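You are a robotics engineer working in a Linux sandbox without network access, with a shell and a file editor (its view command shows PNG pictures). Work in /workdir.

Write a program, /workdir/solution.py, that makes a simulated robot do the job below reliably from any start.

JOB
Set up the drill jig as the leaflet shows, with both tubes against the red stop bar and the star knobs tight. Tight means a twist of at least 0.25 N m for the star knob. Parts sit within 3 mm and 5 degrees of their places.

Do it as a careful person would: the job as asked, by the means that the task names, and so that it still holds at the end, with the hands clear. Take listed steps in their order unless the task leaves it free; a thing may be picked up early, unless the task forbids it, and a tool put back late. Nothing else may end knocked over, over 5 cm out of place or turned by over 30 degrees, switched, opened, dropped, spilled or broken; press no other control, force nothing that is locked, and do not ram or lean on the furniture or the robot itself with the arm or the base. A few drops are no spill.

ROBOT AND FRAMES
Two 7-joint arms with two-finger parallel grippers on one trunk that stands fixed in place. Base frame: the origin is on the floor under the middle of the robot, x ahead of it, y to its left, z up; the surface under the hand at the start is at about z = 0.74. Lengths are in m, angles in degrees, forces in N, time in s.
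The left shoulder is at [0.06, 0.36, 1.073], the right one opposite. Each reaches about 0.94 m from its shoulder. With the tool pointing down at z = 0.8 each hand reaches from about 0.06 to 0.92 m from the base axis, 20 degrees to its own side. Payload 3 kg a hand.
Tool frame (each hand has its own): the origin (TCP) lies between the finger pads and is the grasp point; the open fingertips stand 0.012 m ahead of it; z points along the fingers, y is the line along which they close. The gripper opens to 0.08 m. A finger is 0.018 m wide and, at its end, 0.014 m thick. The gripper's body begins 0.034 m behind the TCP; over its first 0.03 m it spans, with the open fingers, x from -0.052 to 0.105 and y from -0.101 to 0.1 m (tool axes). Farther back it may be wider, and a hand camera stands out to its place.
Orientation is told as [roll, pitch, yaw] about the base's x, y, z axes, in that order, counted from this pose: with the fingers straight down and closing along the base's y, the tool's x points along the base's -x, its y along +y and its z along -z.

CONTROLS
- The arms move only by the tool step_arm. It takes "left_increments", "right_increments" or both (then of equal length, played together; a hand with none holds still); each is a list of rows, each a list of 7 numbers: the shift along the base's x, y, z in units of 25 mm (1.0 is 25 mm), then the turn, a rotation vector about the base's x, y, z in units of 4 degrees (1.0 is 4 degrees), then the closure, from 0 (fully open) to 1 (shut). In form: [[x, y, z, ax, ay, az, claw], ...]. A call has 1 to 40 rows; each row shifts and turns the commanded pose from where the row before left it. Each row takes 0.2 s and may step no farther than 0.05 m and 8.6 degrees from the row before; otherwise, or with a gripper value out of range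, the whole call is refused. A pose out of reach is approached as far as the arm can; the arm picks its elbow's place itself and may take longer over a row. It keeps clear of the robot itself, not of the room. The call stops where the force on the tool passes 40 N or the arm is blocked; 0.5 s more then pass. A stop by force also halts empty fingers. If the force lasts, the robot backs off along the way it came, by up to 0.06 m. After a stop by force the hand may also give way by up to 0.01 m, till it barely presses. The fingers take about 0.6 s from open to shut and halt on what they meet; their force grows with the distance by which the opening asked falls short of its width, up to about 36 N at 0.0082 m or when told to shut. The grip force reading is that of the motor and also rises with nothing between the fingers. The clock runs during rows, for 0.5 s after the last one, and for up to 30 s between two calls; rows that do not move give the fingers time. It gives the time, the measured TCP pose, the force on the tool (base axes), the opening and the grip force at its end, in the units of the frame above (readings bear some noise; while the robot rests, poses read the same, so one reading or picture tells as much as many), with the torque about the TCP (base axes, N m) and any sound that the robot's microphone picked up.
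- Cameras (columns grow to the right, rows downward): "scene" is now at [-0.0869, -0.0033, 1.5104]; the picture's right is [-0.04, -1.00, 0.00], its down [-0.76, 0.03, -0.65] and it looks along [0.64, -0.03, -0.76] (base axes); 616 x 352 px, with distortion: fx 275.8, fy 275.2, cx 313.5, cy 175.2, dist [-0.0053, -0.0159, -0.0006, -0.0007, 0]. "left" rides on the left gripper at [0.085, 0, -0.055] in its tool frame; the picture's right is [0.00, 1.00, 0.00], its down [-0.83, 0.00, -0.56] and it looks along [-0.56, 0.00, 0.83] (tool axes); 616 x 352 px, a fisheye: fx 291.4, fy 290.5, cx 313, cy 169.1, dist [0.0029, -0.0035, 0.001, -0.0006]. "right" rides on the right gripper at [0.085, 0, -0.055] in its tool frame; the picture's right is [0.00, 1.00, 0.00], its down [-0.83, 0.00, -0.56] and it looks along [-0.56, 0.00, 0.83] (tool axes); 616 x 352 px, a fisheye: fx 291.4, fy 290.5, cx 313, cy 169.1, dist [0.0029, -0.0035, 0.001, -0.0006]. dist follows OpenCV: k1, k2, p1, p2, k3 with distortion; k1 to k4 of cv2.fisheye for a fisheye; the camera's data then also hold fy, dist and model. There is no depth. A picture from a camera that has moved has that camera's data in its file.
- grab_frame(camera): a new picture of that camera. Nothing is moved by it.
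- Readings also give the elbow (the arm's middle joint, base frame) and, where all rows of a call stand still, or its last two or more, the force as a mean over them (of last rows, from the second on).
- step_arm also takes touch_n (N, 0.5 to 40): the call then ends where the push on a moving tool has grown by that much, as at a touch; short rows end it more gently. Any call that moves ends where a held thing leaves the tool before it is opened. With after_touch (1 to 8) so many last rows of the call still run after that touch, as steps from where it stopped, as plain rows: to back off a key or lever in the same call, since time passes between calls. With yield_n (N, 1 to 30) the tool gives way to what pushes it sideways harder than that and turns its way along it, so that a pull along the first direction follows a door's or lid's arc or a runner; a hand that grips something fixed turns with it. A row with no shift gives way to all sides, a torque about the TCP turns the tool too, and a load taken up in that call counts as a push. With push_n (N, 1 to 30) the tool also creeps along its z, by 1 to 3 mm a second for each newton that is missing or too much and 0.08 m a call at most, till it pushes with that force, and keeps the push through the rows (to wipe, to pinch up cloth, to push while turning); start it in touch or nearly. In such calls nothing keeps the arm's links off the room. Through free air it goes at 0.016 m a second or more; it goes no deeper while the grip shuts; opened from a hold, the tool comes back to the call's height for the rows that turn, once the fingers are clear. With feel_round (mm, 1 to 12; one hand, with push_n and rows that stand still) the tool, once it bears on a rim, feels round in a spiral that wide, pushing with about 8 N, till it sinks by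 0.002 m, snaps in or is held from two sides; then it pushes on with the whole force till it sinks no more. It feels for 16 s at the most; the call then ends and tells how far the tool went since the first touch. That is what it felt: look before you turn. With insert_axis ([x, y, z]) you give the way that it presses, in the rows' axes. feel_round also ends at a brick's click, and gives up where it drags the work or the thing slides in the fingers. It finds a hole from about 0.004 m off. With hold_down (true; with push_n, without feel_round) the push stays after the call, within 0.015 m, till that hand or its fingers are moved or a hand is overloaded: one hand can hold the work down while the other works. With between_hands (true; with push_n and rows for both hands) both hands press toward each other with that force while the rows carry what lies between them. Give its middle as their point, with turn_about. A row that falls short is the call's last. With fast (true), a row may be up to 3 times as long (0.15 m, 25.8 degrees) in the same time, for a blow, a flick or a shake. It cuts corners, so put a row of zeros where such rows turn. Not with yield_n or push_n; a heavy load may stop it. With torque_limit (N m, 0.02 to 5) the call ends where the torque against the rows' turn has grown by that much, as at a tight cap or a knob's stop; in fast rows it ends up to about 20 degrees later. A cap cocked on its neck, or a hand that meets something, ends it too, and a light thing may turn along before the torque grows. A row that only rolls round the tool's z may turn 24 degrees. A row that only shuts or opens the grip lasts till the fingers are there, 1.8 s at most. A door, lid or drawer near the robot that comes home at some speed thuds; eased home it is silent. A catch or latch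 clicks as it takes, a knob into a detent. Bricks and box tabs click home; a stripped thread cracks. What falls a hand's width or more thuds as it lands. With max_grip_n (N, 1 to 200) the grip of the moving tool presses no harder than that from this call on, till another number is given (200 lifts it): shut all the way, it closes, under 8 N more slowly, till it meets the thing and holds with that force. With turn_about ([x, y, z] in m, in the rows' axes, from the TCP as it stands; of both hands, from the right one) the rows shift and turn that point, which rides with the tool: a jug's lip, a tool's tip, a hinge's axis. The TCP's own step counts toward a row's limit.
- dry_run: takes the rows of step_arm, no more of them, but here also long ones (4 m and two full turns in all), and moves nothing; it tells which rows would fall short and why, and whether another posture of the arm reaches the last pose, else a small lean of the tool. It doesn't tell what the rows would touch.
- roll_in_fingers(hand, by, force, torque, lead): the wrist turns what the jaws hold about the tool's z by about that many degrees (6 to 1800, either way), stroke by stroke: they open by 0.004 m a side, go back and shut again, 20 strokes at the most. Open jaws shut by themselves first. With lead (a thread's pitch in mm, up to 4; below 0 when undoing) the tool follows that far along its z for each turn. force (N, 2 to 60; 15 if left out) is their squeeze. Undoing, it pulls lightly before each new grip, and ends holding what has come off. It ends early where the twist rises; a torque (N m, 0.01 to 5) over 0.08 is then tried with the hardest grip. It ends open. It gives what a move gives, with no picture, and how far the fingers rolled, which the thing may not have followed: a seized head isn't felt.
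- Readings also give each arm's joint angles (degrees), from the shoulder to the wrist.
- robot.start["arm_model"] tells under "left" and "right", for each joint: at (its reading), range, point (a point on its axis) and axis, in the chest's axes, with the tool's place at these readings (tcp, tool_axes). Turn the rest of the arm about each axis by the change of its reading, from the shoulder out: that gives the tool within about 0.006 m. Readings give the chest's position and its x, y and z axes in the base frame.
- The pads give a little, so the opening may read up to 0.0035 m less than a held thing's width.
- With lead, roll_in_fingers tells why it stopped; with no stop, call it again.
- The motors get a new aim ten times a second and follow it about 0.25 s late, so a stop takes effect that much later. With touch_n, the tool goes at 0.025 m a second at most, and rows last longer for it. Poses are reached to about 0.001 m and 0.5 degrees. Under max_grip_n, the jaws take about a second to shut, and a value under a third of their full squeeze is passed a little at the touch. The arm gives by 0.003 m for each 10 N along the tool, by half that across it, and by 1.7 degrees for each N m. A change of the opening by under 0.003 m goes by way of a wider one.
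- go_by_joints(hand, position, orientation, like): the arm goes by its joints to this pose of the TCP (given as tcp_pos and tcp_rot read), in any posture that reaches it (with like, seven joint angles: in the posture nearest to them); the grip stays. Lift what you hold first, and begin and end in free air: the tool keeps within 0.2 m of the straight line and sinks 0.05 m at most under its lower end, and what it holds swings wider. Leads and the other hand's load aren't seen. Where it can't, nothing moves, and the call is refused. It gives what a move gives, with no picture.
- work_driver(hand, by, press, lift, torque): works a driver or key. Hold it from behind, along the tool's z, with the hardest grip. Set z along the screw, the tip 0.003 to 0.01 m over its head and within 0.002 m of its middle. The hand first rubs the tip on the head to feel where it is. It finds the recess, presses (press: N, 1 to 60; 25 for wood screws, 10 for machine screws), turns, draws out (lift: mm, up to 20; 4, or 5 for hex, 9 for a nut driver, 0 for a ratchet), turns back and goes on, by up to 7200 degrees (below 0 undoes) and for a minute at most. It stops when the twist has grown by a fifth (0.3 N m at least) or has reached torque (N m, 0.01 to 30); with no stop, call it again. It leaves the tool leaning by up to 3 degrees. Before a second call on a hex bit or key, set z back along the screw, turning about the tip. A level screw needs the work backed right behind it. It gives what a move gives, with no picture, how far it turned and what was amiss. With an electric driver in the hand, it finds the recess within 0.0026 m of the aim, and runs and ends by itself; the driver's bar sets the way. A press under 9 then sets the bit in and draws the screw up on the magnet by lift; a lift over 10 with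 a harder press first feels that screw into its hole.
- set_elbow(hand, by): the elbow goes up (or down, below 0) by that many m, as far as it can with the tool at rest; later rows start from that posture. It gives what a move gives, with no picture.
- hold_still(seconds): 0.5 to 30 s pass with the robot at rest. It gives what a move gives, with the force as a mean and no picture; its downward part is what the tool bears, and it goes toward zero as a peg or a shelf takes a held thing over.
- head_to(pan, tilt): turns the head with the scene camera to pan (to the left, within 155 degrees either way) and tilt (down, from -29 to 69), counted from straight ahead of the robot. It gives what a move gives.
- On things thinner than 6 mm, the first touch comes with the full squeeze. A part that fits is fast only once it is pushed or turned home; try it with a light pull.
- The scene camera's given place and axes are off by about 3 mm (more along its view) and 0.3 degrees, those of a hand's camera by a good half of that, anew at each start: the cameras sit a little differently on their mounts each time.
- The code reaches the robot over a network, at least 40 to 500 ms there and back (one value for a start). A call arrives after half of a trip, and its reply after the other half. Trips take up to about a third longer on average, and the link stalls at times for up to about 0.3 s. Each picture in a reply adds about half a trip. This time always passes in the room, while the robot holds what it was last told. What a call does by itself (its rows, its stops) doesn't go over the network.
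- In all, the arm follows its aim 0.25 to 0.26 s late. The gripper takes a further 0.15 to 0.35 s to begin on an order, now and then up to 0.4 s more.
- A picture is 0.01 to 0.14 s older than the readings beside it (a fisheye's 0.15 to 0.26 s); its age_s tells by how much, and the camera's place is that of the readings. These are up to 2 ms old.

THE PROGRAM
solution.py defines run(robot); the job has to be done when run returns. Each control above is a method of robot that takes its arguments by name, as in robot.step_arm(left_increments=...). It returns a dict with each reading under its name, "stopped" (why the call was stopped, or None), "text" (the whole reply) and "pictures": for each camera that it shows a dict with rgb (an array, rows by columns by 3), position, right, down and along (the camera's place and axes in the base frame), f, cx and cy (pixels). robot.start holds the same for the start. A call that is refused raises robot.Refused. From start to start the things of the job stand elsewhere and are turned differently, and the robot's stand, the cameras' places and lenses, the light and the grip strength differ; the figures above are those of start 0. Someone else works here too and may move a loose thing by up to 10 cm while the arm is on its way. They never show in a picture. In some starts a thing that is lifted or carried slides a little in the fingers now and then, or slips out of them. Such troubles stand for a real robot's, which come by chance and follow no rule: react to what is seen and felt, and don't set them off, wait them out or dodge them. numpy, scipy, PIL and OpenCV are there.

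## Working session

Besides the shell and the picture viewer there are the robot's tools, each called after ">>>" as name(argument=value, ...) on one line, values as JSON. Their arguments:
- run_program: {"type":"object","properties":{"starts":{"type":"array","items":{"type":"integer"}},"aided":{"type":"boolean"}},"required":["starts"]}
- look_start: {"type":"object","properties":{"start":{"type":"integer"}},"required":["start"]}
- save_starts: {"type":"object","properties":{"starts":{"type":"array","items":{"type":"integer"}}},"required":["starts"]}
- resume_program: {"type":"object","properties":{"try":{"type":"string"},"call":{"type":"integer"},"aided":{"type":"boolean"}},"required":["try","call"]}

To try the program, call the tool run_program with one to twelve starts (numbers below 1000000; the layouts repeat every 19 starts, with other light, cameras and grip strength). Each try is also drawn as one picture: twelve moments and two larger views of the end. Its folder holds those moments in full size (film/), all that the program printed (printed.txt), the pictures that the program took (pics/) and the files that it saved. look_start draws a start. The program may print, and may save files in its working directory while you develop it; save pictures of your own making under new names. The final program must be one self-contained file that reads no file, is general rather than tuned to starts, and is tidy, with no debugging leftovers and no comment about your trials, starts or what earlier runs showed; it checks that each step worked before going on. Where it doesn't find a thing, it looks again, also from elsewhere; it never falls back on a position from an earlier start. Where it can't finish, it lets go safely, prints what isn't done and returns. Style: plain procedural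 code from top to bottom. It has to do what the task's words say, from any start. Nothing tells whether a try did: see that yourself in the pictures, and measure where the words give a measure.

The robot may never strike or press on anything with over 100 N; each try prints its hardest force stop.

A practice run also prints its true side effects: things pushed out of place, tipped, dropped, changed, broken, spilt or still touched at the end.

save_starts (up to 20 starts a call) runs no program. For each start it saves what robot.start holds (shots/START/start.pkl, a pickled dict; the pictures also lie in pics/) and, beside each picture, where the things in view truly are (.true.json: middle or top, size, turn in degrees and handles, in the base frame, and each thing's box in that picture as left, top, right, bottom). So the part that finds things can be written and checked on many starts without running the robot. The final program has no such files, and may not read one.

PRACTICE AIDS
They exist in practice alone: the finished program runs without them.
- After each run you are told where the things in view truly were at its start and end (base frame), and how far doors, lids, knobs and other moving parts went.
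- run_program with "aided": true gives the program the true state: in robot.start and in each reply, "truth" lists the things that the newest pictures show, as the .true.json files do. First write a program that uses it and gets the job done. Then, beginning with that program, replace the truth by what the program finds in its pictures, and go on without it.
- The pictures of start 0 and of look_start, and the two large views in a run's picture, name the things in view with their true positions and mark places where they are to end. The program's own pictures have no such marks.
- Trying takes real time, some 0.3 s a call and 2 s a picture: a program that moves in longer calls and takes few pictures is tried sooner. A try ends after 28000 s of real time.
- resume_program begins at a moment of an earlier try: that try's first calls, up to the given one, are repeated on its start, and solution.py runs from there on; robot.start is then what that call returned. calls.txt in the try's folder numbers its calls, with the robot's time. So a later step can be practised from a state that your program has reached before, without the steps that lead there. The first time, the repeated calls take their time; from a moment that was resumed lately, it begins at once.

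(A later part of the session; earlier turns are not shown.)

```bash
cd /workdir && cat src/70_job.py && cat src/60_handle.py
```

```text
# ---------------------------------------------------------------------------- the job

# The leaflet's steps: the part, and its seat on the plate (x, y, z in mm, and its turn).
STEPS = ([("saddle", x, y, 0, 90) for x in (34, -34) for y in (80, -80)] + [("stop bar", 0, 108.5, 0, 90)]
         + [("tube", x, 1, 34.2, 0) for x in (34, -34)] + [("strap", 0, y, 42.7, 90) for y in (42, -42)]
         + [(kind, x, y, 47.2, 0) for kind, y in (("black bush", 42), ("brass bush", -42)) for x in (34, -34)]
         + [("star knob", 0, y, 58.7, 0) for y in (42, -42)])


def seat_of(step):
    _, x, y, z, yaw = step
    return world["plate"] @ shift(x * MM, y * MM, z * MM) @ turn("z", yaw)


def get_ready(robot):
    """Finds the plate, calibrates the hands' cameras on it and finds the parts; tells whether that worked."""
    world.update(robot=robot, reading=robot.start, arms=robot.start["arm_model"],
                 chest=np.array(robot.start["chest position"]), claw={hand: 0.0 for hand in HANDS},
                 mount={}, wood={}, table=0.74, plate=shift(1, 0, 0.756), things=[], failures=[], misses=[])
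    world["maps"] = height_maps([])
    for hand in HANDS:
        park(hand)
    if not find_plate():
        return False
    world["maps"] = height_maps(world["things"])
    if not calibrate_hands():
        return False
    take_stock()
    return True


def fetch_out_early():
    """Moves to a free spot each part that the jig would hem in by the time that it is needed."""
    for thing in parts("loose"):
        kind = thing["kind"]
        last = max(number for number, step in enumerate(STEPS) if step[0] == kind)
        jig = parts("fixed") + [{"kind": step[0], "pose": seat_of(step)} for step in STEPS[:last]]
        if any(thing is other for other in world["things"]) and not ways_to_grip(thing, jig):
            move = cheapest(ways_aside(thing))
            if move and not move_part(*move[1:]):
                find_again(thing, seat_of(STEPS[last]))


def secure(thing, seat):
    """Finishes a part that sits in its seat; tells whether it is then done."""
    thing["pose"] = seat
    world["maps"] = height_maps(world["things"])
    if thing["kind"] == "tube":
        return push_to_bar(thing)
    return thing["kind"] != "star knob" or try_tightness(thing)


def seated(kind, seat):
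    return next((thing for thing in parts("loose", kind) if in_seat(kind, thing["pose"], seat)), None)


def make_ready(kind, seat):
    """Sets right what the part is to be put on, and the tubes and the bar before they are clamped."""
    if kind == "star knob" and not parts("fitted", kind):
        for tube in parts("fitted", "tube"):
            push_to_bar(tube)
    if kind in ("strap", "star knob") and not parts("fitted", kind):
        square_up(parts("fitted", "stop bar")[0])
    for strap in parts("fitted", "strap"):
        if length(strap["pose"][:2, 3] - seat[:2, 3]) < 0.05:
            square_up(strap)


def do_step(step):
    """Gets a part into its seat, looking and planning afresh after each mishap; tells whether it is there."""
    kind, seat = step[0], seat_of(step)
    mishaps = 0
    for _ in range(30):
        thing = seated(kind, seat)
        if thing and secure(thing, seat):
            thing["state"] = "fitted"
            return True
        if not thing:
            make_ready(kind, seat)
            move = plan(kind, seat)
            if move and move_part(*move[1:]):
                continue
            thing = move[1] if move else next((part for part in parts("loose", kind) if sweep(part)), None)
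        mishaps += 1 if thing else 5
        if mishaps > 14 or thing and not find_again(thing, seat):
            break
        if not thing or mishaps % 5 == 0 and not seated(kind, seat):
            take_stock()
    return False


def run(robot):
    if not get_ready(robot):
        print("Nothing is done: the jig's plate was not found.")
        return
    fetch_out_early()
    left_to_do = list(STEPS)
    while left_to_do and do_step(left_to_do[0]):
        left_to_do.pop(0)
    for hand in HANDS:
        park(hand)
    for kind, x, y, _, _ in left_to_do:
        print(f"Not done: the {kind} at ({x}, {y}) mm on the plate.")
# ---------------------------------------------------------------------------- picking up and carrying

LOOK_FROM = {"tube": 0.24, "strap": 0.17, "stop bar": 0.17}


def travel(hand, pose, like, load=np.zeros((0, 3))):
    """Takes the hand and its load to the pose: low, clear of the bench's edges, and round things rather than over."""
    make_way(hand)
    here, along = tool_pose(hand), np.linspace(0, 1, 25)
    points = np.vstack([load, hand_points(opening(hand))])
    yaw = 2 * math.degrees(math.atan2(*Rotation.from_matrix(pose[:3, :3] @ here[:3, :3].T).as_quat(True)[2:]))
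    lean = np.radians(turn_between(here, turn("z", -yaw) @ pose))
    ways = []
    for swing, bow in itertools.product((yaw, yaw - math.copysign(360, yaw)), grid(150, 50)):
        way = np.array([placed_at(turn("z", s * swing) @ spin(s * lean) @ here,
                                  (1 - s) * here[:3, 3] + s * pose[:3, 3] + 4 * s * (1 - s) * bow) for s in along])
        swept = np.array([apply(step, points) for step in way])
        under = swept[..., 2] - room_under(swept.reshape(-1, 3), world["maps"][-1]).reshape(len(way), -1)
        needed = way[:, 2, 3] + (np.maximum(under + 0.012, world["table"] + 0.045) - swept[..., 2]).max(1)
        needed = np.maximum.reduce([needed, np.r_[needed[0], needed[:-1]], np.r_[needed[1:], needed[-1]]])
        needed = needed.clip(min(here[2, 3], pose[2, 3]))
        way[:, 2, 3] = np.minimum(np.maximum.accumulate(needed), np.maximum.accumulate(needed[::-1])[::-1])
        risk = 1 + 4 * (under[1:, :len(load)] > world["table"] + MM).any(1)
        risk = risk + 12 * bool(len(load)) * ramp(from_edge(way[1:, :3, 3]), 0.14, 0.04)
        cost = np.linalg.norm(np.diff(way[:, :3, 3], axis=0), axis=1) @ risk + 3 * way[:, 2, 3].max()
        if abs(swing) < 330 and way[:, 2, 3].max() < world["table"] + 0.22:
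            ways.append((cost + abs(swing) / 2000, swing, way))
    refusals = []
    for _, swing, way in sorted(ways, key=lambda item: item[0]):
        if refusals.count(swing) < 4:
            if in_reach(hand, *way, pose):
                if glide(hand, *way, pose, rest=3):
                    return True
                if world["reading"]["stopped"]:
                    return False
                break
            refusals.append(swing)
    return go_to(hand, pose, like)


def lower(hand, pose, force):
    """Goes straight to a pose until the force is felt; tells whether it got there without."""
    return glide(hand, pose, stride=4 * MM, touch_n=force)


def let_go(hand, width):
    """Opens the fingers and lifts them along their own faces, so that they don't drag the part."""
    set_opening(hand, width)
    here = tool_pose(hand)
    up = unit(np.array([0, 0, 1]) - here[2, 1] * here[:3, 1])
    glide(hand, shift(*0.06 * up) @ here)


def note_failure(hold):
    world["failures"].append((hold["hand"], hold["tool"]))


def reach_down(hold):
    """Brings the empty fingers down into a hold; tells whether they got there without meeting anything."""
    hand, above = hold["hand"], shift(z=0.05) @ hold["tool"]
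    set_opening(hand, hold["opening"])
    if travel(hand, above, hold["angles"]):
        settle(hand, above)
        if lower(hand, hold["tool"], 5):
            settle(hand, hold["tool"])
            return True
        let_go(hand, hold["opening"])
    note_failure(hold)
    return False


def holding(hold):
    """Whether the fingers are as far apart as the part is wide."""
    return -3.5 * MM < opening(hold["hand"]) - hold["width"] < 2.5 * MM


def grip(hold):
    """Shuts the fingers, a few times over if the part has yet to swing round between them."""
    hand = hold["hand"]
    for _ in range(4):
        world["claw"][hand] = 1.0
        start = 1 - opening(hand) / 0.08
        play(hand, [row(hand)[:6] + [float(claw)] for claw in np.arange(max(start, 0), 1 - hold["width"] / 0.08, 0.08)]
             + [row(hand)] * 2)
        if opening(hand) < hold["width"] + 2.5 * MM:
            break
        set_opening(hand, min(opening(hand) + 6 * MM, hold["opening"]))
    return holding(hold)


def gripping(hand):
    """Whether there is anything at all between the shut fingers."""
    return world["claw"][hand] == 1 and opening(hand) > 3 * MM


def pick_up(thing, pick):
    """Looks at the part from close by and grips it. Returns its pose in the tool frame, or None."""
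    hand, kind = pick["hand"], thing["kind"]
    misses = misses_at(kind, thing["pose"])
    attitude = turn("z", 50 * misses) @ pick["tool"]
    pictures = look_at(hand, middle_of(kind, thing["pose"]), LOOK_FROM.get(kind, 0.15), attitude)
    if not pictures:
        note_failure(pick)
        return None
    pose, score = refit(pictures, thing)
    if score > CLOSE_SCORE[kind] * (0.6 if thing.get("fallen") else max(1 - 0.15 * misses, 0.7)):
        change, thing["pose"] = pose @ inverse(thing["pose"]), pose
        pick.update(tool=change @ pick["tool"], part=change @ pick["part"])
        if not reach_down(pick):
            return None
        miss = apply(inverse(tool_pose(hand)), pick["tool"][:3, 3])
        if grip(pick):
            return shift(miss[0], 0, miss[2]) @ inverse(pick["grasp"])
        let_go(hand, pick["opening"])
        note_failure(pick)
    world["misses"].append((kind, middle_of(kind, thing["pose"])))
    return None


def carry(kind, held, put, pose):
    """Takes the held part to a tool pose over the place where it is to go; tells whether it got there."""
    if travel(put["hand"], pose, put["angles"], apply(held, PART_POINTS[kind])):
        return True
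    if gripping(put["hand"]):
        note_failure(put)
    return False


def spare_places(kind, pick):
    """Where a part can be got rid of as it is held: at free spots, or else where it came from."""
    choice = [(pick["name"], pick["grasp"], pick["width"], 0)]
    puts = [dict(put, cost=put["cost"] + 2 * lie) for lie, stop in resting_holds(kind, choice, world["maps"])
            for put in stop.values() if put["hand"] == pick["hand"]]
    return sorted(puts, key=lambda put: put["cost"])[:1] + [pick]


def set_down(kind, held, puts):
    """Stands the held part on the bench at the first of the places that can be reached, and returns that."""
    for put in puts:
        if carry(kind, held, put, shift(z=0.025) @ put["tool"]) or not gripping(put["hand"]):
            break
    if gripping(put["hand"]):
        here = tool_pose(put["hand"])
        lower(put["hand"], placed_at(here, (*here[:2, 3], put["tool"][2, 3] - 0.008)), 4)
    return put


# ---------------------------------------------------------------------------- putting in place

# How far a part sinks from where it meets its pins, stud or hole.
ENTRY = {"saddle": 0.011, "stop bar": 0.011, "tube": 0.009, "strap": 0.0273, "black bush": 0.0115,
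         "brass bush": 0.0115, "star knob": 0.0113}
THREAD_PITCH = 1.25
# How far a part may have slid down between the fingers.
SLIDE = 0.007


def come_down(hand, tool, height, depth, force):
    """Lines the tool up at a height over the pose and lowers it till it touches; returns how high it then is."""
    above = shift(z=height) @ tool
    glide(hand, above, stride=0.01, rest=2)
    settle(hand, above)
    lower(hand, shift(z=-depth) @ tool, force)
    return tool_pose(hand)[2, 3] - tool[2, 3]


def press_home(put, tool, entry):
    """Lowers the held part into its seat, where the tool has that pose; tells whether it got there."""
    hand = put["hand"]
    for feel in ({}, {"feel_round": 4}):
        if come_down(hand, tool, entry + SLIDE, 3 * MM, 6) > 1.5 * MM and holding(put):
            play(hand, [row(hand)] * 8, push_n=15, insert_axis=[0, 0, -1], **feel)
        if not holding(put) or tool_pose(hand)[2, 3] - tool[2, 3] < SLIDE:
            return holding(put)
    return False


def tighten(hand):
    """Turns the knob between the fingers down its stud; tells whether it ended tight."""
    for _ in range(6):
        reply = order("roll_in_fingers", hand=hand, by=1800, lead=THREAD_PITCH, torque=0.45, force=20)
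        world["claw"][hand] = 1 - opening(hand) / 0.08
        if reply["stopped"]:
            twist = re.search(r"at about ([\d.]+) N m", reply["stopped"])
            return float(twist[1]) > 0.3 if twist else "rose to the torque" in reply["stopped"]
    return False


def put_in_place(kind, held, put):
    """Takes the held part to its seat; tells whether it was felt to go home."""
    hand, tool = put["hand"], put["part"] @ inverse(held)
    if not (carry(kind, held, put, shift(z=ENTRY[kind] + 0.02) @ tool) and holding(put)):
        return False
    if kind == "star knob":
        come_down(hand, tool, ENTRY[kind] + SLIDE, -3 * MM, 4)
        return holding(put) and tighten(hand)
    if kind == "tube":
        short = shift(*-5 * MM * world["plate"][:3, 1]) @ tool
        return come_down(hand, short, ENTRY[kind] + SLIDE, 3 * MM, 3) < SLIDE + 2 * MM and holding(put)
    return press_home(put, tool, ENTRY[kind])


def move_part(thing, pick, put, to_goal):
    """Moves a loose part as planned; tells whether it was then seen where it was put."""
    hand, kind = pick["hand"], thing["kind"]
    held = pick_up(thing, pick)
    if held is None:
        return False
    world["maps"] = height_maps(without(thing))
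    home = to_goal and put_in_place(kind, held, put)
    if not home and gripping(hand):
        put = set_down(kind, held, [put] * (not to_goal) + spare_places(kind, pick))
    lost = not home and not gripping(hand)
    high = home and tool_pose(hand)[2, 3] - put["tool"][2, 3] > 3 * MM
    thing.update(pose=tool_pose(hand) @ held if lost else put["part"], leaning=False, fallen=False, moved=True)
    let_go(hand, min(0.08, max(opening(hand), pick["width"]) + 2 * RELEASE_GAP))
    world["maps"] = height_maps(world["things"])
    if lost or high:
        return False
    set_opening(hand, 0.08)
    pose, score = refit([take_picture(hand)], thing)
    if score < (SEATED_SCORE if home else CLOSE_SCORE)[kind] or home and not in_seat(kind, pose, put["part"]):
        return False
    thing["pose"] = put["part"] if home else pose
    return True


def sweep(thing):
    """Moves a part that can't be gripped toward the open with the fingertips; tells whether that was tried."""
    stroke = way_to_sweep(thing)
    if stroke is None:
        return False
    hold, sink, way = stroke
    hand = hold["hand"]
    if reach_down(hold):
        if sink:
            lower(hand, shift(z=-sink - 4 * MM) @ hold["tool"], 4)
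        start = tool_pose(hand)
        glide(hand, shift(*way) @ start, stride=3 * MM, touch_n=12)
        thing["pose"] = shift(*(tool_pose(hand) - start)[:3, 3]) @ thing["pose"]
        let_go(hand, 0)
        note_failure(hold)
        world["maps"] = height_maps(world["things"])
    return True


# ---------------------------------------------------------------------------- finishing a seated part

def best_hold(poses, choices, maps_without, maps=None):
    return min(holds(poses, choices, maps_without, maps).values(), key=lambda hold: hold["cost"], default=None)


def push_to_bar(tube):
    """Pushes a tube's free end with the shut fingertips until it bears on the stop bar; tells whether it got there.

    The bar stands loosely on its pins and would tip before it could be felt, so the push is measured instead.
    """
    choices = [((roll, yaw), turn("y", roll) @ shift(0, -0.127, 0.004) @ turn("z", yaw) @ DOWN, 0, abs(roll) / 30)
               for roll in (0, -15, 15, -30, 30) for yaw in (90, -90)]
    hold = best_hold([tube["pose"]], choices, world["maps"])
    if hold is None or not reach_down(dict(hold, opening=0)):
        return False
    hand, toward = hold["hand"], tube["pose"][:3, 1]
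    goal = tube["pose"][:3, 3] - (SHAPES["tube"]["corners"][:, 1].max() + FINGER_HALF_WIDTH - 0.6 * MM) * toward
    blocked = None
    for _ in range(10):
        short = (goal - tool_pose(hand)[:3, 3]) @ toward
        if blocked or short < 0.3 * MM:
            break
        stroke = max(short - 2.5 * MM, 0.5 * short)
        count = math.ceil(stroke / (2 * MM))
        blocked = play(hand, [row(hand, toward * stroke / count)] * count + [row(hand)], touch_n=10)
    glide(hand, hold["tool"], shift(z=0.06) @ hold["tool"], stride=0.02)
    return short < 1.5 * MM


def try_tightness(knob):
    """Takes hold of a knob on its stud afresh and turns it; tells whether it is tight."""
    hold = best_hold(alike("star knob", knob["pose"]), grasps("star knob", False), height_maps(without(knob)), world["maps"])
    if hold is None or not reach_down(hold):
        return False
    tight = grip(hold) and tighten(hold["hand"])
    let_go(hold["hand"], hold["opening"])
    return tight


def square_up(thing):
    """Looks at a fitted part and, while it sits askew, grips it in the middle to set it right; tells whether it is."""
    kind, corners = thing["kind"], SHAPES[thing["kind"]]["corners"]
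    hold = best_hold(alike(kind, thing["pose"]), grasps(kind, True)[:len(TILTS)], height_maps(without(thing)), world["maps"])
    for _ in range(3):
        pictures = look_at(hold["hand"], middle_of(kind, thing["pose"]), LOOK_FROM[kind], hold["tool"]) if hold else []
        if not pictures:
            break
        if np.linalg.norm(apply(refit(pictures, thing)[0], corners) - apply(thing["pose"], corners), axis=1).max() < 1.8 * MM:
            return True
        if reach_down(hold):
            grip(hold)
            let_go(hold["hand"], hold["opening"])
    return False
```

```bash
cd /workdir && cat src/37_hunt.py src/40_setup.py
```

```text
# ---------------------------------------------------------------------------- finding a part that has fallen

def without_known(picture):
    """The picture with the edges that the known things account for toned down."""
    known = np.zeros(picture["free"].shape, np.uint8)
    for thing in world["things"]:
        solids = SHAPES[thing["kind"]]["solids"]
        if thing["state"] == "fixed":
            solids = [solid for solid in solids if thing["kind"] == "leaflet" or not is_floor(solid)]
            _, pixels, normals, _ = seen_edges(picture, SHAPES[thing["kind"]], thing["pose"])
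            along = 4 * normals[:, ::-1] * (1, -1)
            cv2.polylines(known, np.stack([pixels - along, pixels + along], 1).round().astype(np.int32), False, 1, 4)
        known |= silhouette(picture, solids, thing["pose"], 2)
    return dict(picture, edges=picture["edges"] * (1 - 0.7 * known[..., None].astype(np.float32)))


def odd_spots(pictures, area, blur):
    """The places at which edges of all directions gather in every picture, best first."""
    xs, ys = (np.arange(low, high, 2 * CELL) for low, high in zip(*area))
    cells = np.stack(np.meshgrid(xs, ys, world["table"] + np.array([0.01, 0.026, 0.05, 0.08]), indexing="ij"), -1)
    total, weights = 0, 0.5
    for picture in pictures:
        strength = np.linalg.norm(picture["edges"], axis=2)
        one_way = np.linalg.norm(cv2.GaussianBlur(picture["edges"] * strength[..., None] ** 2, (0, 0), blur), axis=2)
        mixed = np.sqrt((cv2.GaussianBlur(strength ** 3, (0, 0), blur) - one_way).clip(0))
        pixels = project(picture, cells)
        weight = sample(picture["free"], pixels)
        total, weights = total + weight * sample(mixed, pixels), weights + weight
    score = (total / weights).max(2).astype(np.float32)
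    peaks = np.argwhere((score >= cv2.dilate(score, np.ones((7, 7)))) & (score > 0.4 * score.max()))
    return [(xs[i], ys[j]) for i, j in sorted(peaks, key=lambda peak: -score[tuple(peak)])]


def tumble(views, form, material, pose, cover):
    """Tips and shifts a pose step by step toward the one that agrees best with the pictures."""
    offsets = grid(4, 2, (-6, -3, 0, 3, 6))
    for step in (16, 16, 12, 8, 8):
        middle = apply(pose, form["middle"])
        trials = [pose] + [moved(pose, middle, pose[:3, :3], np.r_[0, 0, 0, sign * step * axis])
                           for axis in np.eye(3) for sign in (1, -1)]
        scores = np.array([agreement(views, form, trial, material, offsets, cover) for trial in trials])
        i, j = np.unravel_index(scores.argmax(), scores.shape)
        pose = shift(*offsets[j]) @ trials[i]
    return align(views[0], form, pose, (4, 4, 4, 8, 8, 8), cover=cover)


def evidence(views, form, material, pose, cover):
    """A score in which each edge of the shape counts for the pose if it shows, and against it if not."""
    total = 0
    for picture in views[0]:
        _, pixels, normals, _ = seen_edges(picture, form, pose, cover)
        if len(pixels):
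            total += (edge_match(picture, pixels, normals) - 0.25) @ sample(picture["free"], pixels)
    total /= len(views[0]) * (len(form["points"]) - 0.85 * form["smooth"].sum())
    return agreement(views, form, pose, material, cover=cover)[0] / 2 + 2 * total


def fit_fallen(pictures, kind, spots, starts=()):
    """Parts of a kind near the spots, best first, whether they lie flat or lean on something."""
    form, material = SHAPES[kind], "not wood" if kind in ("saddle", "star knob") else MATERIALS[kind]
    pictures = [without_known(picture) for picture in pictures]
    heights = height_maps(world["things"])[1]
    found, leaning = [], []
    for x, y, *rough in spots:
        views, cover = best_views(pictures, np.array([x, y, world["table"] + 0.02])), cover_near(world["things"], (x, y))
        if kind == "tube":
            flat, free = [fit_tube(pictures, x, y, *rough)[1]] if rough else [], []
        else:
            floors = floor_heights((x, y))
            top = min(world["table"] + 0.08, -room_under(grid(form["radius"] / MM, 3) + (x, y, 0), heights).min())
            flat, raised = ([pose for _, pose in fit_part(pictures, kind, material, x, y, levels, grid(14, 2))]
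                            for levels in (floors, np.arange(floors[-1] + 0.014, top + 0.004, 0.014)))
            free = flat[:5] + raised[:2]
        free = [tumble(views, form, material, start, cover) for start in free + list(starts)]
        found += [(evidence(views, form, material, pose, cover) - doubt, pose) for poses, doubt in ((flat, 0), (free, 0.08))
                  for pose in poses if room_under(apply(pose, PART_POINTS[kind]), heights).min() < 4 * MM]
        leaning += free
    return [dict(part, leaning=kind != "tube" and any(part["pose"] is pose for pose in leaning))
            for part in distinct(kind, found, FAINT_SCORE)]


def hunt(pictures, kind, area):
    """The likeliest places in the area for a part that isn't among the known things."""
    its_like = [thing for thing in world["things"] if thing["kind"] == kind]
    if kind == "tube":
        spots = list(itertools.islice(coloured_spots(pictures, kind, area, its_like, (0, 0.035)), 30))
    else:
        spots = list(itertools.islice(coloured_spots(pictures, kind, area, world["things"]), 3))
        spots += odd_spots([without_known(picture) for picture in pictures], area, 500 * SHAPES[kind]["radius"])[:6]
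    return fit_fallen(pictures, kind, spots)[:3]


# ---------------------------------------------------------------------------- the plate and the cameras

def find_plate():
    """Finds the plate and the leaflet behind it with the head's camera, turning the head if need be."""
    for pan, tilt in ((None, None), (0, 48), (0, 60), (25, 48), (-25, 48), (0, 36)):
        if pan is not None:
            order("head_to", pan=pan, tilt=tilt)
        pictures = [take_picture("scene")]
        world["things"] = []
        plate = find_fixture(pictures, "plate", ((0.2, -0.5), (1.0, 0.5)))
        if plate is not None:
            world["plate"] = plate
            if find_fixture(pictures, "leaflet", bench_area()) is not None:
                return True
    return False


def fit_mount(hand, pictures, plate, rise):
    """Fits the plate's pose and the camera's seat on the hand together; the plate may rise by so many mm."""
    total = np.zeros(12)
    for reach in (8, 6, 4, 3, 2, 2, 1.5):
        rows, misses, trusts = [], [], []
        for picture in pictures:
            points, gains, offset, trust = edge_equations(picture, PLATE, plate, reach, ())
            rows.append(np.c_[motion_gains(points, gains, plate[:3, 3], np.eye(3)),
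                              -motion_gains(points, gains, picture["pose"][:3, 3], picture["pose"][:3, :3])])
            misses.append(offset)
            trusts.append(trust)
        step = solve(np.vstack(rows), np.concatenate(misses), np.concatenate(trusts), reach,
                     (20, 20, rise, 0.1, 0.1, 5, 3, 3, 3, 0.2, 0.2, 0.2), total)
        total += step
        plate = moved(plate, plate[:3, 3], np.eye(3), step[:6])
        world["mount"][hand] = world["mount"][hand] @ shift(*step[6:9] * MM) @ spin(np.radians(step[9:]))
        for picture in pictures:
            picture["pose"] = picture["carrier"] @ world["mount"][hand]
    return plate


def feel_plate(hand, plate):
    """The height of the plate's face as the shut fingertips feel it, or None."""
    spots = [plate @ shift(x, y, FINGERTIP + 0.01) @ turn("z", yaw) @ DOWN for x, y, yaw in
             ((-0.045, 0, 0), (0, 0.125, 90), (0, 0.125, -90), (0, -0.125, 90), (0, -0.125, -90))]
    angles, strain = postures(hand, spots)
    strain += [np.inf if clearance(spot, 0, world["maps"]) < 8 else 0 for spot in spots]
    set_opening(hand, 0)
    height, best = None, strain.argmin()
    if np.isfinite(strain[best]) and go_to(hand, spots[best], angles[best]):
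        if play(hand, [row(hand, (0, 0, -0.8 * MM))] * 24, touch_n=4):
            height = tool_pose(hand)[2, 3] - FINGERTIP
        glide(hand, shift(z=0.09) @ spots[best])
    set_opening(hand, 0.08)
    return height


def calibrate(hand):
    """Looks at the plate from all sides and feels it, to learn where it is and how the camera sits."""
    plate, pictures = world["plate"], []
    for yaw, pitch in ((0, 25), (-90, -5), (-170, 5), (70, 15)):
        pictures += look_at(hand, plate[:3, 3], 0.245, turn("z", yaw * SIDE[hand]) @ turn("y", pitch) @ DOWN)
    if len(pictures) < 3:
        return None
    views, offsets = (pictures, np.ones(len(pictures))), grid(20, 2)
    plate = shift(*offsets[agreement(views, PLATE, plate, "grey", offsets).argmax()]) @ plate
    plate = fit_mount(hand, pictures, plate, 10)
    height = feel_plate(hand, plate)
    if height is not None and abs(height - plate[2, 3]) < 0.008:
        plate = fit_mount(hand, pictures, placed_at(plate, (*plate[:2, 3], height)), 0)
    return plate if agreement(views, PLATE, plate, "grey")[0] > 0.4 else None


def calibrate_hands():
    """Calibrates both hands' cameras, and takes the plate to lie midway between where they see it."""
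    for hand, share in zip(HANDS, (1, 0.5)):
        plate = calibrate(hand)
        if plate is None:
            plate = calibrate(hand)
        if plate is None:
            return False
        before = world["plate"]
        plate = placed_at(spin(share * np.radians(turn_between(before, plate))) @ before,
                          before[:3, 3] + share * (plate - before)[:3, 3])
        world["plate"] = world["things"][0]["pose"] = plate
        world["table"] = plate[2, 3] - PLATE_THICKNESS * MM
        world["maps"] = height_maps(world["things"])
    return True


# ---------------------------------------------------------------------------- surveying the bench

def survey(aside=0.0):
    """Pictures from above of the whole bench; aside shifts the viewpoints for a second opinion."""
    pictures = []
    for hand in sorted(HANDS, key=lambda hand: tool_pose(hand)[2, 3]):
        for x, y in ((-0.14, 0.1), (0.02, 0.13), (0.17, 0.12), (0.17, 0.38), (0.02, 0.41), (-0.14, 0.38)):
            place = np.r_[world["plate"][:2, 3] + (x + aside, (y + aside) * SIDE[hand]), world["table"]]
            pictures += look_at(hand, place, 0.3, turn("y", 25) @ DOWN)
    return pictures


def parts(state, kind=None):
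    return [thing for thing in world["things"] if thing["state"] == state and kind in (None, thing["kind"])]


def without(thing):
    return [other for other in world["things"] if other is not thing]


def missing_parts():
    return {kind: count - len(parts("loose", kind) + parts("fitted", kind)) for kind, count in COUNTS.items()
            if count > len(parts("loose", kind) + parts("fitted", kind))}


def look_round(place, distance):
    """Pictures of a place from three sides."""
    return [picture for yaw, pitch in ((80, 10), (-80, 10), (0, 20)) for picture in
            look_at("left" if place[1] > 0 else "right", place, distance, turn("z", yaw) @ turn("y", pitch) @ DOWN)]


def search(pictures, kind, area):
    """Hunts for a part, and looks at the likeliest places from close by; tells whether it was found."""
    guesses = hunt(pictures, kind, area)
    world["maps"] = height_maps(world["things"] + guesses)
    found = []
    for guess in guesses:
        if not any(part["score"] > SURE_SCORE for part in found):
            place = middle_of(kind, guess["pose"])
            close = look_round(place, LOOK_FROM.get(kind, 0.15) + 0.02)
            found += fit_fallen(close, kind, [place[:2]], [guess["pose"]])[:1] if close else [guess]
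    best = max(found, key=lambda part: part["score"], default={"score": 0})
    if best["score"] > LEAST_SCORE:
        world["things"].append(dict(best, fallen=True))
    world["maps"] = height_maps(world["things"])
    return best["score"] > LEAST_SCORE


def take_stock():
    """Finds the racks and every loose part afresh, looking again from elsewhere while one is missing."""
    pictures = []
    for aside in (0, -0.06, 0.05):
        pictures += survey(aside)
        if not pictures:
            continue
        for kind in ("small rack", "tube rack"):
            if not parts("fixed", kind):
                find_fixture(pictures, kind, bench_area())
        leaflet = parts("fixed", "leaflet")[0]
        views, _ = best_views(pictures, leaflet["pose"][:3, 3], 5)
        leaflet["pose"] = align(views, LEAFLET, leaflet["pose"], (10, 10, 0, 0, 0, 2), (10, 6, 4, 3, 2))
        world["things"] = parts("fixed") + parts("fitted")
        for kind, count in missing_parts().items():
            world["things"] += find_parts(pictures, kind, count, bench_area())
        world["maps"] = height_maps(world["things"])
        for kind, count in missing_parts().items():
            for _ in range(count):
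                search(pictures, kind, bench_area())
        if not missing_parts():
            break


def find_again(thing, seat):
    """Looks for a part that isn't where it was thought to be: in its seat, round about, and then all over.

    Tells whether it was found.
    """
    known = len(world["things"])
    kind, place = thing["kind"], middle_of(thing["kind"], thing["pose"])
    place = np.r_[min(place[0], world["plate"][0, 3] + 0.17), place[1], world["table"] + 0.02]
    pictures = look_round(place, 0.26)
    world["things"] = without(thing)
    if pictures and length(place[:2] - seat[:2, 3]) < 0.1:
        pose, score = refit(pictures, {"kind": kind, "pose": seat})
        if score > 0.9 * SEATED_SCORE[kind] and in_seat(kind, pose, seat):
            world["things"].append({"kind": kind, "pose": pose, "state": "loose"})
            return True
    if not (pictures and search(pictures, kind, (place[:2] - 0.2, place[:2] + 0.2))):
        take_stock()
    return len(world["things"]) >= known
```

```bash
cd /workdir && cat src/35_find.py; cat dev/trace.py; cat dev/t38.py
```

```text
# ---------------------------------------------------------------------------- finding things

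# How well a part's shape has to agree with pictures from afar, from close by, and in its seat.
FAR_SCORE, CLOSE_SCORE, SEATED_SCORE = (dict(zip(COUNTS, scores)) for scores in (
    (0.5, 0.5, 0.6, 0.52, 0.48, 0.4, 0.52),
    (0.75, 0.78, 0.7, 0.56, 0.56, 0.45, 0.5),
    (0.7, 0.75, 0.55, 0.46, 0.42, 0.42, 0.48)))
# The same for a part that has fallen: worth a closer look, worth a try, and beyond doubt.
FAINT_SCORE, LEAST_SCORE, SURE_SCORE = 0.1, 0.37, 0.5


def grid(reach, step, heights=(0,)):
    span = np.arange(-reach, reach + step / 2, step)
    return np.array(list(itertools.product(span, span, heights))) * MM


def footprint(solids, pose, half):
    """The solids seen from above, on a square of cells round the origin."""
    cells = np.zeros((2 * half + 1,) * 2, np.float32)
    for solid in solids:
        outline = np.round((apply(pose, solid["corners"])[:, 1::-1] / CELL + half) * 8).astype(np.int32)
        cv2.fillConvexPoly(cells, cv2.convexHull(outline), 1.0, shift=3)
    return cells


def top_view(pictures, material, height, area):
    """Colour and edges of all pictures, merged on a level plane over an area (two corners)."""
    xs, ys = (np.arange(low, high, CELL, dtype=np.float32) for low, high in zip(*area))
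    total, weights = np.zeros((len(xs), len(ys), 3), np.float32), np.full((len(xs), len(ys), 1), 1e-4, np.float32)
    for picture in pictures:
        eye = picture["pose"][:3, 3]
        span = 1.5 * (eye[2] - height)
        rows, columns = (slice(*np.searchsorted(v, (c - span, c + span))) for v, c in zip((xs, ys), eye))
        plane = np.stack(np.broadcast_arrays(xs[rows, None], ys[columns], height), -1)
        if min(plane.shape) < 3:
            continue
        pixels = project(picture, plane)
        weight = (sample(picture["free"], pixels) > 0.99) * ((eye[2] - height) / np.sum((plane - eye) ** 2, -1)) ** 4
        weight = cv2.erode(weight.astype(np.float32), np.ones((3, 3)))[..., None]
        total[rows, columns] += weight * np.dstack([sample(colour_map(picture, material), pixels),
                                                    edge_map(0.5 * sample(picture["tone"], pixels))])
        weights[rows, columns] += weight
    return total / weights


def spot(pictures, form, material, height, yaws, area, count):
    """Rough poses of a shape from its outline seen from above: the best few, as (score, x, y, height, yaw)."""
    half = math.ceil(form["radius"] / CELL) + 6
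    view = top_view(pictures, material, height, area)
    found = []
    for yaw in yaws:
        face = footprint(form["solids"], turn("z", yaw) @ shift(*-form["middle"]), half)
        ring = cv2.dilate(face, np.ones((9, 9))) - cv2.dilate(face, np.ones((3, 3)))
        edges = edge_map(20 * face[..., None].repeat(3, 2))
        inner, outer, *lines = (
            cv2.filter2D(view[..., layer], -1, kernel, borderType=cv2.BORDER_REPLICATE) for layer, kernel in
            ((0, face / face.sum()), (0, ring / ring.sum()), (1, edges[..., 0]), (2, edges[..., 1])))
        score = inner * (1 - 0.7 * outer + (2 if half > 40 else 0.5) * sum(lines) / np.hypot(*edges.T).sum())
        for i, j in np.argwhere((score > 0.15) & (score >= cv2.dilate(score, np.ones((7, 7))))):
            found.append((float(score[i, j]), area[0][0] + i * CELL, area[0][1] + j * CELL, height, yaw))
    best = []
    for item in sorted(found, reverse=True):
        if len(best) < count and all(math.dist(item[1:3], other[1:3]) > 0.016 for other in best):
            best.append(item)
    return best


def best_views(pictures, place, count=3):
    """The pictures that show the place largest and free of the hand, and a weight for each."""
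    around = place + np.array([(0, 0, 0), (1, 0, 0), (-1, 0, 0), (0, 1, 0), (0, -1, 0)]) * 0.015
    weights = []
    for picture in pictures:
        away = picture["pose"][:3, 3] - place
        weights.append(sample(picture["free"], project(picture, around)).mean() ** 2 * away[2] / length(away) ** 3)
    chosen = [i for i in np.argsort(weights)[::-1][:count] if weights[i] > 0.15 * max(weights)]
    return [pictures[i] for i in chosen], np.array([weights[i] for i in chosen])


def agreement(views, form, pose, material, offsets=np.zeros((1, 3)), cover=()):
    """How well the shape, at each offset from the pose, agrees with the weighted pictures: up to about 1."""
    total, weights = np.zeros(len(offsets)), 1e-6
    for picture, weight in zip(*views):
        edge, inner, outer, share = likeness(picture, form, pose, material, offsets, cover)
        total += weight * share * (0.7 * edge + 0.45 * (inner - 0.6 * outer)) * ramp(inner, -0.1, 0.35)
        weights += weight * np.maximum(share, 0.4)
    return total / weights


def bench_area():
    middle = world["plate"][:2, 3]
    return middle - (0.25, 0.595), middle + (0.3, 0.595)


def from_edge(places):
    """How far the places lie from the bench's open edges, at its front and sides."""
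    low, high = bench_area()
    return np.minimum((places[..., :2] - low).min(-1), high[1] - places[..., 1])


def overlap(kind, pose, things):
    """Whether a part at this pose would take up the same room as one of the things."""
    for thing in things:
        for (a, pose_a), (b, pose_b) in itertools.permutations(((kind, pose), (thing["kind"], thing["pose"]))):
            core = SHAPES[a]["middle"] + 0.7 * (SHAPES[a]["points"] - SHAPES[a]["middle"])
            if inside(SHAPES[b]["solids"], apply(inverse(pose_b) @ pose_a, core)).mean() > 0.12:
                return True
    return False


def find_fixture(pictures, kind, area):
    """Finds something that stands on the bench roughly square to the robot, and adds it to the things."""
    form, material = SHAPES[kind], MATERIALS[kind]
    outline = LEAFLET_FOOT if kind == "leaflet" else form
    level = world["table"] + np.ptp(outline["solids"][0]["corners"][:, 2])
    best = (0.35, None)
    for _, x, y, _, yaw in spot(pictures, outline, material, level, range(-20, 21, 2), area, 8):
        pose = shift(x, y, world["table"] - form["corners"][:, 2].min()) @ turn("z", yaw) @ shift(*-outline["middle"][:2])
        if not overlap(kind, pose, world["things"]):
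            views = best_views(pictures, pose[:3, 3], 4)
            pose = align(views[0], form, pose, (10, 10, 0, 0, 0, 3))
            best = max(best, (agreement(views, form, pose, material)[0], pose), key=lambda item: item[0])
    if best[1] is not None:
        world["things"].append({"kind": kind, "pose": best[1], "state": "fixed"})
    return best[1]


def is_floor(solid):
    return np.ptp(solid["corners"][:, :2], axis=0).min() > 0.03


def floor_heights(place):
    """The heights of the topmost level faces at the place on which something can stand."""
    heights = {world["table"]}
    for thing in world["things"]:
        if thing["state"] == "fixed" and thing["kind"] != "leaflet":
            local = apply(inverse(thing["pose"]), np.r_[place[:2], 0])[:2]
            for solid in SHAPES[thing["kind"]]["solids"]:
                low, high = solid["corners"].min(0), solid["corners"].max(0)
                if is_floor(solid) and all((local > low[:2]) & (local < high[:2])):
                    heights.add(thing["pose"][2, 3] + high[2])
    return sorted(heights)[-2:]


def cover_near(things, place):
    """The parts close enough to the place to hide some of it."""
    return [(SHAPES[thing["kind"]], thing["pose"]) for thing in things if thing["state"] != "fixed"
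            and length(thing["pose"][:2, 3] - place[:2]) < SHAPES[thing["kind"]]["radius"] + 0.04]


def fit_part(pictures, kind, material, x, y, floors, offsets):
    """The best poses of a part near a spot, for each way in which it may lie, with their scores."""
    form, cover, found = SHAPES[kind], cover_near(world["things"], (x, y)), []
    views = best_views(pictures, np.array([x, y, world["table"] + 0.015]))
    for lie, (rest, repeat, _) in enumerate(LIES[kind]):
        guesses = []
        for floor, yaw in itertools.product(floors, range(0, repeat, 10)):
            pose = shift(x, y, floor) @ turn("z", yaw) @ rest
            scores = agreement((views[0][:2], views[1][:2]), form, pose, material, offsets, cover)
            guesses.append((scores.max(), shift(*offsets[scores.argmax()]) @ pose))
        for _, pose in sorted(guesses, key=lambda guess: -guess[0])[:2]:
            pose = align(views[0], form, pose, (4, 4, 0, 0, 0, 10), (4, 3, 2, 2), cover=cover)
            found.append((agreement(views, form, pose, material, cover=cover)[0] - 0.03 * bool(lie), pose))
    return sorted(found, key=lambda item: -item[0])


def fit_tube(pictures, x, y, z, yaw):
    """The best pose of a tube near a rough one, level or with one end raised, with its score."""
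    form = SHAPES["tube"]
    views = best_views(pictures, np.array([x, y, z]), 5)
    found = []
    for slope in (0, -10, 10):
        pose = shift(x, y, z) @ turn("z", yaw) @ turn("x", slope)
        offsets = np.array(list(itertools.product(range(-6, 7, 2), range(-16, 17, 2), range(-8, 13, 4)))) * MM
        offsets = offsets @ pose[:3, :3].T
        pose = shift(*offsets[agreement(views, form, pose, "steel", offsets).argmax()]) @ pose
        pose = align(views[0], form, pose, (5, 10, 8, 6, 0, 4), (5, 4, 3, 2, 2), pose[:3, :3])
        found.append((agreement(views, form, pose, "steel")[0], pose))
    return max(found, key=lambda item: item[0])


def misses_at(kind, pose):
    """How often such a part was not found at this place from close by."""
    return sum(what == kind and length(place - middle_of(kind, pose)) < 0.012 for what, place in world["misses"])


def coloured_spots(pictures, kind, area, things, rises=(0,)):
    """Where the colour and outline of a part show, apart from the things: best first, as (x, y, z, yaw)."""
    rest, repeat, _ = LIES[kind][0]
    heights = (0.013, 0.028) if kind == "tube" else (0.7 * SHAPES[kind]["corners"][:, 2].max(),)
    yaws = range(0, repeat, 4 if kind == "tube" else 12)
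    spots = [item for height, rise in itertools.product(heights, rises) for item in
             spot(pictures, SHAPES[kind], MATERIALS[kind], world["table"] + height + rise, yaws, area, 40)]
    for _, x, y, z, yaw in sorted(spots, reverse=True):
        rough = shift(x, y, z if kind == "tube" else floor_heights((x, y))[-1]) @ turn("z", yaw) @ rest
        if not overlap(kind, rough, things):
            yield x, y, z, yaw


def distinct(kind, found, least):
    """Parts from scored poses, best first: those that score enough, lie on the bench and have room there."""
    chosen = []
    for score, pose in sorted(((score - 0.1 * misses_at(kind, pose), pose) for score, pose in found), key=lambda item: -item[0]):
        on_bench = all((pose[:2, 3] > bench_area()[0]) & (pose[:2, 3] < bench_area()[1]))
        if score > least and on_bench and not overlap(kind, pose, world["things"] + chosen):
            chosen.append({"kind": kind, "pose": pose, "state": "loose", "score": score})
    return chosen


def find_parts(pictures, kind, count, area):
    """Up to so many more parts of a kind that lie plainly in the area."""
    offsets = grid(6, 1.5) if SHAPES[kind]["radius"] < 0.03 else grid(9, 1.8)
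    found = [fit_tube(pictures, x, y, z, yaw) if kind == "tube" else
             fit_part(pictures, kind, MATERIALS[kind], x, y, floor_heights((x, y)), offsets)[0]
             for x, y, z, yaw in itertools.islice(coloured_spots(pictures, kind, area, world["things"]), count + 6)]
    return distinct(kind, found, FAR_SCORE[kind])[:count]


def best_fit(pictures, kind, poses, offsets, spread, cover):
    """The pose that fits close pictures best, beginning from each of the poses at each offset; and its score."""
    form, views = SHAPES[kind], (pictures, np.ones(len(pictures)))
    # A sheen can take the colour out of a face, so whatever isn't the bench's wood will do as well.
    materials = ("not wood", MATERIALS[kind])
    scores = np.max([[agreement(views, form, pose, material, offsets, cover) for pose in poses] for material in materials], 0)
    i, j = np.unravel_index(scores.argmax(), scores.shape)
    pose = align(pictures, form, shift(*offsets[j]) @ poses[i], spread, cover=cover)
    return pose, max(agreement(views, form, pose, material, cover=cover)[0] for material in materials)


def refit(pictures, thing):
    """A part's pose fitted afresh to close pictures, and its score. From a single one, its height is kept."""
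    kind, pose = thing["kind"], thing["pose"]
    yaws = (0, -5, 5, -10, 10)
    if kind in ROUND and abs(pose[2, 2]) > 0.9:
        yaws = range(0, LIES[kind][0][1], 10)
    spread = (3, 3, 3 * (len(pictures) > 1), 0, 0, 5 * (len(yaws) > 1))
    return best_fit(pictures, kind, [turned(kind, pose, yaw) for yaw in yaws], grid(4, 1), spread,
                    cover_near(without(thing), pose[:3, 3]))


def in_seat(kind, pose, seat):
    """Whether a part sits in its seat.

    A tube may yet be short of the bar, a knob high on its stud, and the strap that holds a bush askew.
    """
    slack = {"tube": (1, 6, 1), "star knob": (1, 1, 5), "black bush": (1, 1.7, 1), "brass bush": (1, 1.7, 1)}
    x, y, z = np.abs(apply(inverse(seat), pose[:3, 3])) / slack.get(kind, 1)
    axis = 2 if kind in ROUND else 1
    askew_by = angle(pose[:3, axis], seat[:3, axis])
    upright = kind == "tube" or pose[2, 2] > 0.99
    return max(math.hypot(x, y), z) < 2.5 * MM and min(askew_by, 180 - askew_by) < 5 and upright




# ======================================================================== development trace
import pickle, time, warnings, traceback
warnings.simplefilter('ignore')
_T = {"calls": 0, "pics": 0, "depth": 0, "n": 0, "truth": {}}
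def _f(v):
    if isinstance(v, np.ndarray) and v.shape == (4, 4):
        return "P" + str(np.round(v[:3, 3] * 1000, 1).tolist()) + str(np.round(Rotation.from_matrix(v[:3, :3]).as_euler("xyz", degrees=True)).astype(int).tolist())
    if isinstance(v, np.ndarray): return str(np.round(v, 4).tolist()) if v.size < 10 else "arr"
    if isinstance(v, (float, np.floating)): return "%.3g" % v
        if "rgb" in v: return "pic"
        if "kind" in v: return v["kind"] + ":" + v.get("state", "") + _f(v["pose"])
        if "hand" in v: return "{%s c%.1f w%.0f/%.0f %s}" % (v["hand"], v["cost"], v["width"] * 1000, v["opening"] * 1000, _f(v["tool"] @ DOWN))
        return "dict"
    if isinstance(v, (list, tuple)): return "(" + ", ".join(_f(x) for x in v[:6]) + ")"
    return str(v)
def _say(*a):
    with open("log.txt", "a") as f:
        print(" " * _T["depth"] + "[%d %.0fs]" % (_T["calls"], world.get("reading", {}).get("t", 0)), *a, file=f)
def _rel(hand):
    t = inverse(world["plate"]) @ tool_pose(hand) @ DOWN; r = world["reading"]
    return hand[0].upper() + _f(t) + " F" + str(r[hand + "_wrist_force"]) + " op%.1f g%.0f" % (r[hand + "_opening"] * 1000, r[hand + "_finger_force"])
_order = order
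def order(control, **a):
    _T["calls"] += 1
    r = _order(control, **a)
    if str(r.get("stopped")).startswith("refused"):
        _say("REFUSED", control, r["stopped"][:200]); return r
    hand = a.get("hand") or ("left" if "left_increments" in a else "right")
    extra = {k: v for k, v in a.items() if not k.endswith("increments") and k != "insert_axis"}
    if control == "grab_frame":
        _T["pics"] += 1
        _T["truths"] = (_T.get("truths", []) + [r.get("truth") or []])[-3:]
    elif control == "dry_run":
        if "every row is in reach" not in r: _say("dry_run:", str(r)[:120].replace("\n", " "))
    elif r.get("stopped") or (control == "step_arm" and extra) or control == "roll_in_fingers":
        more = {k: v for k, v in r.items() if not k.startswith(("left", "right", "chest", "head", "pictures", "text", "truth", "stopped", "stops so")) and k != "t"}
        _say(control, extra if control == "step_arm" else "", _rel(hand), "STOP " + r["stopped"].replace("the force on the tool changed by as much as was asked", "touch").split("; the commanded")[0][:150] if r.get("stopped") else "", more or "")
    elif any("sound" in k or "heard" in k for k in r):
        _say("SOUND", {k: v for k, v in r.items() if "sound" in k or "heard" in k})
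    return r
def _trace(name, show_args=True, quiet=False):
    inner = globals()[name]
    def outer(*a, **k):
        t = time.process_time()
        if not quiet: _say(name, _f(a) if show_args else "")
        _T["depth"] += 1
        try: r = inner(*a, **k)
        finally: _T["depth"] -= 1
        _say(name, _f(a) if quiet and show_args else "", "->", _f(r), "cpu%.0f" % (time.process_time() - t) if time.process_time() - t > 3 else "")
        return r
    globals()[name] = outer
for _n in "find_again take_stock do_step move_part fetch_out_early".split():
    if _n in globals(): _trace(_n, _n in ("do_step", "find_again"))
for _n in "find_plate calibrate feel_plate plan pick_up carry put_in_place set_down push_to_bar square_up try_tightness sweep way_to_sweep".split():
    if _n in globals(): _trace(_n, False, True)
_glide = glide
def glide(hand, *poses, **k):
    ok = _glide(hand, *poses, **k)
    if not ok and not world["reading"].get("stopped"):
        here = tool_pose(hand)
        _say("GLIDE MISS", hand, np.round((poses[-1][:3, 3] - here[:3, 3]) * 1000, 1), np.round(turn_between(here, poses[-1]), 1), _f(here @ DOWN), joints(hand), world["reading"]["text"][:200].split("\nt:")[0].replace("\n", " | "))
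    return ok
def _slim(p): return {k: p[k] for k in ("rgb", "f", "fy", "cx", "cy", "dist", "model", "camera", "carrier", "pose", "free")}
def _state(): return {k: v for k, v in world.items() if k not in ("robot", "reading", "maps")}
def _keep(name, **data):
    _T["n"] += 1
    pickle.dump(dict(data, world=_state(), truth=list({str(t["centre"]): t for ts in _T.get("truths", []) for t in ts}.values())), open("%s_%03d.pkl" % (name, _T["calls"]), "wb"))
_refit = refit
def refit(pictures, thing):
    pose, score = _refit(pictures, thing)
    _say("refit", thing["kind"], len(pictures), "moved", np.round((pose[:3, 3] - thing["pose"][:3, 3]) * 1000, 1), np.round(turn_between(thing["pose"], pose), 1), "score %.2f" % score, _f(pose))
    _keep("refit", pics=[_slim(p) for p in pictures], thing=thing, pose=pose, score=score)
    return pose, score
_find_parts = find_parts
def find_parts(pictures, kind, count, area):
    found = _find_parts(pictures, kind, count, area)
    if len(pictures) >= 6 and kind == next(iter(missing_parts()), None) and _T.get("kept") != _T["calls"]:
        _T["kept"] = _T["calls"]; _keep("survey", pics=[_slim(p) for p in pictures])
    return found
def _report(name, pictures, kind, found, **more):
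    if len(pictures) < 6: _keep(name, pics=[_slim(p) for p in pictures], kind=kind, found=found, **more)
    near = [t for ts in _T.get("truths", []) for t in ts if kind.split()[-1] in t["name"].split()[-1] and not any(length(middle_of(o["kind"], o["pose"]) - t["centre"]) < 0.008 for o in world["things"])]
    tr = near[-1] if near else None
    _say("hunt" if name == "hunt" else "hunt close", kind, "TRUE %s tilt %s" % (np.round(apply(inverse(world["plate"]), np.array(tr["centre"])) * 1000).astype(int).tolist(), tr["tilt"]) if tr else "", "|",
         "  ".join("%.2f/%s/%d%s" % (t["score"], "%.1f" % (length(middle_of(kind, t["pose"]) - tr["centre"]) * 1000) if tr else np.round(middle_of(kind, t["pose"]) * 1000).astype(int).tolist(), angle(t["pose"][:3, 2], (0, 0, 1)), "L" * t.get("leaning", 0)) for t in found[:3]))
_hunt, _fit_fallen = hunt, fit_fallen
def hunt(pictures, kind, area):
    _T["hunting"] = True; found = _hunt(pictures, kind, area); _T["hunting"] = False
    _report("hunt", pictures, kind, found, area=area)
    return found
def fit_fallen(pictures, kind, spots, starts=()):
    found = _fit_fallen(pictures, kind, spots, starts)
    if not _T.get("hunting"): _report("close", pictures, kind, found, place=np.r_[spots[0][:2], 0.76], starts=starts)
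    return found
_carry = carry
def carry(kind, held, put, pose):
    def look():
        if "truth" not in world["reading"] or not gripping(put["hand"]): return
        picture = take_picture(put["hand"]); tool = tool_pose(put["hand"]); tr = _truth(kind, tool[:3, 3])
        if tr: _say("TRUE in hand", kind, np.round((apply(inverse(tool), np.array(tr["centre"])) - middle_of(kind, held)) * 1000, 1), "tilt", tr["tilt"], "yaw", tr["yaw"], "op%.1f" % (opening(put["hand"]) * 1000))
        _keep("hand", pics=[_slim(picture)], kind=kind, held=held, tool=tool, opening=opening(put["hand"]))
    look(); r = _carry(kind, held, put, pose); look()
    return r
def _truth(kind, near):
    things = [t for t in world["reading"].get("truth") or [] if kind.split()[-1] in t["name"].split()[-1]]
    return min(things, key=lambda t: length(np.array(t["centre"]) - near)) if things else None
_stock = take_stock
def take_stock(*a):
    _stock(*a)
    for th in parts("loose"): _say("   ", _f(th))
    _say("missing", missing_parts())
_step = do_step
def do_step(step):
    pickle.dump(_state(), open("world_%02d_call%d.pkl" % (STEPS.index(step), _T["calls"]), "wb"))
    return _step(step)
_run = run
def run(robot):
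    try: _run(robot)
    except Exception: _say(traceback.format_exc()); raise
    _say("END")
import sys, pickle, time, numpy as np, cv2
from sol import *
import sol as S
from show import restore
from t24 import crop
from vis import tile
d = pickle.load(open('../runs/024_start71/hunt_607.pkl', 'rb')); pics = restore(d)
seat = seat_of(STEPS[13]); kind = 'star knob'
tr = [t for t in d['truth'] if 'knob' in t['name']][0]; print(tr)
t0 = time.time()
found = fit_fallen(pics, kind, [seat[:2, 3]], [shift(z=h * ENTRY[kind]) @ seat for h in (0.4, 1)])
print([(round(t['score'], 2), round(length(middle_of(kind, t['pose']) - tr['centre']) * 1000, 1), round(angle(t['pose'][:3, 2], (0, 0, 1)))) for t in found], time.time() - t0)
pp = [without_known(p) for p in pics]; form = SHAPES[kind]
views, cover = best_views(pp, seat[:3, 3]), cover_near(world['things'], seat[:2, 3])
for h in (0.4, 1):
    pose = tumble(views, form, 'not wood', shift(z=h * ENTRY[kind]) @ seat, cover)
    print(h, evidence(views, form, 'not wood', pose, cover), length(middle_of(kind, pose) - tr['centre']) * 1000, angle(pose[:3, 2], (0, 0, 1)), overlap(kind, pose, world['things']), room_under(apply(pose, PART_POINTS[kind]), height_maps(world['things'])[1]).min())
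cv2.imwrite('../my/perch.png', tile([crop(p, tr['centre'], 60, 3, [(kind, pose, (0, 255, 0))] * k) for k in (0, 1) for p in pics], 3))
```

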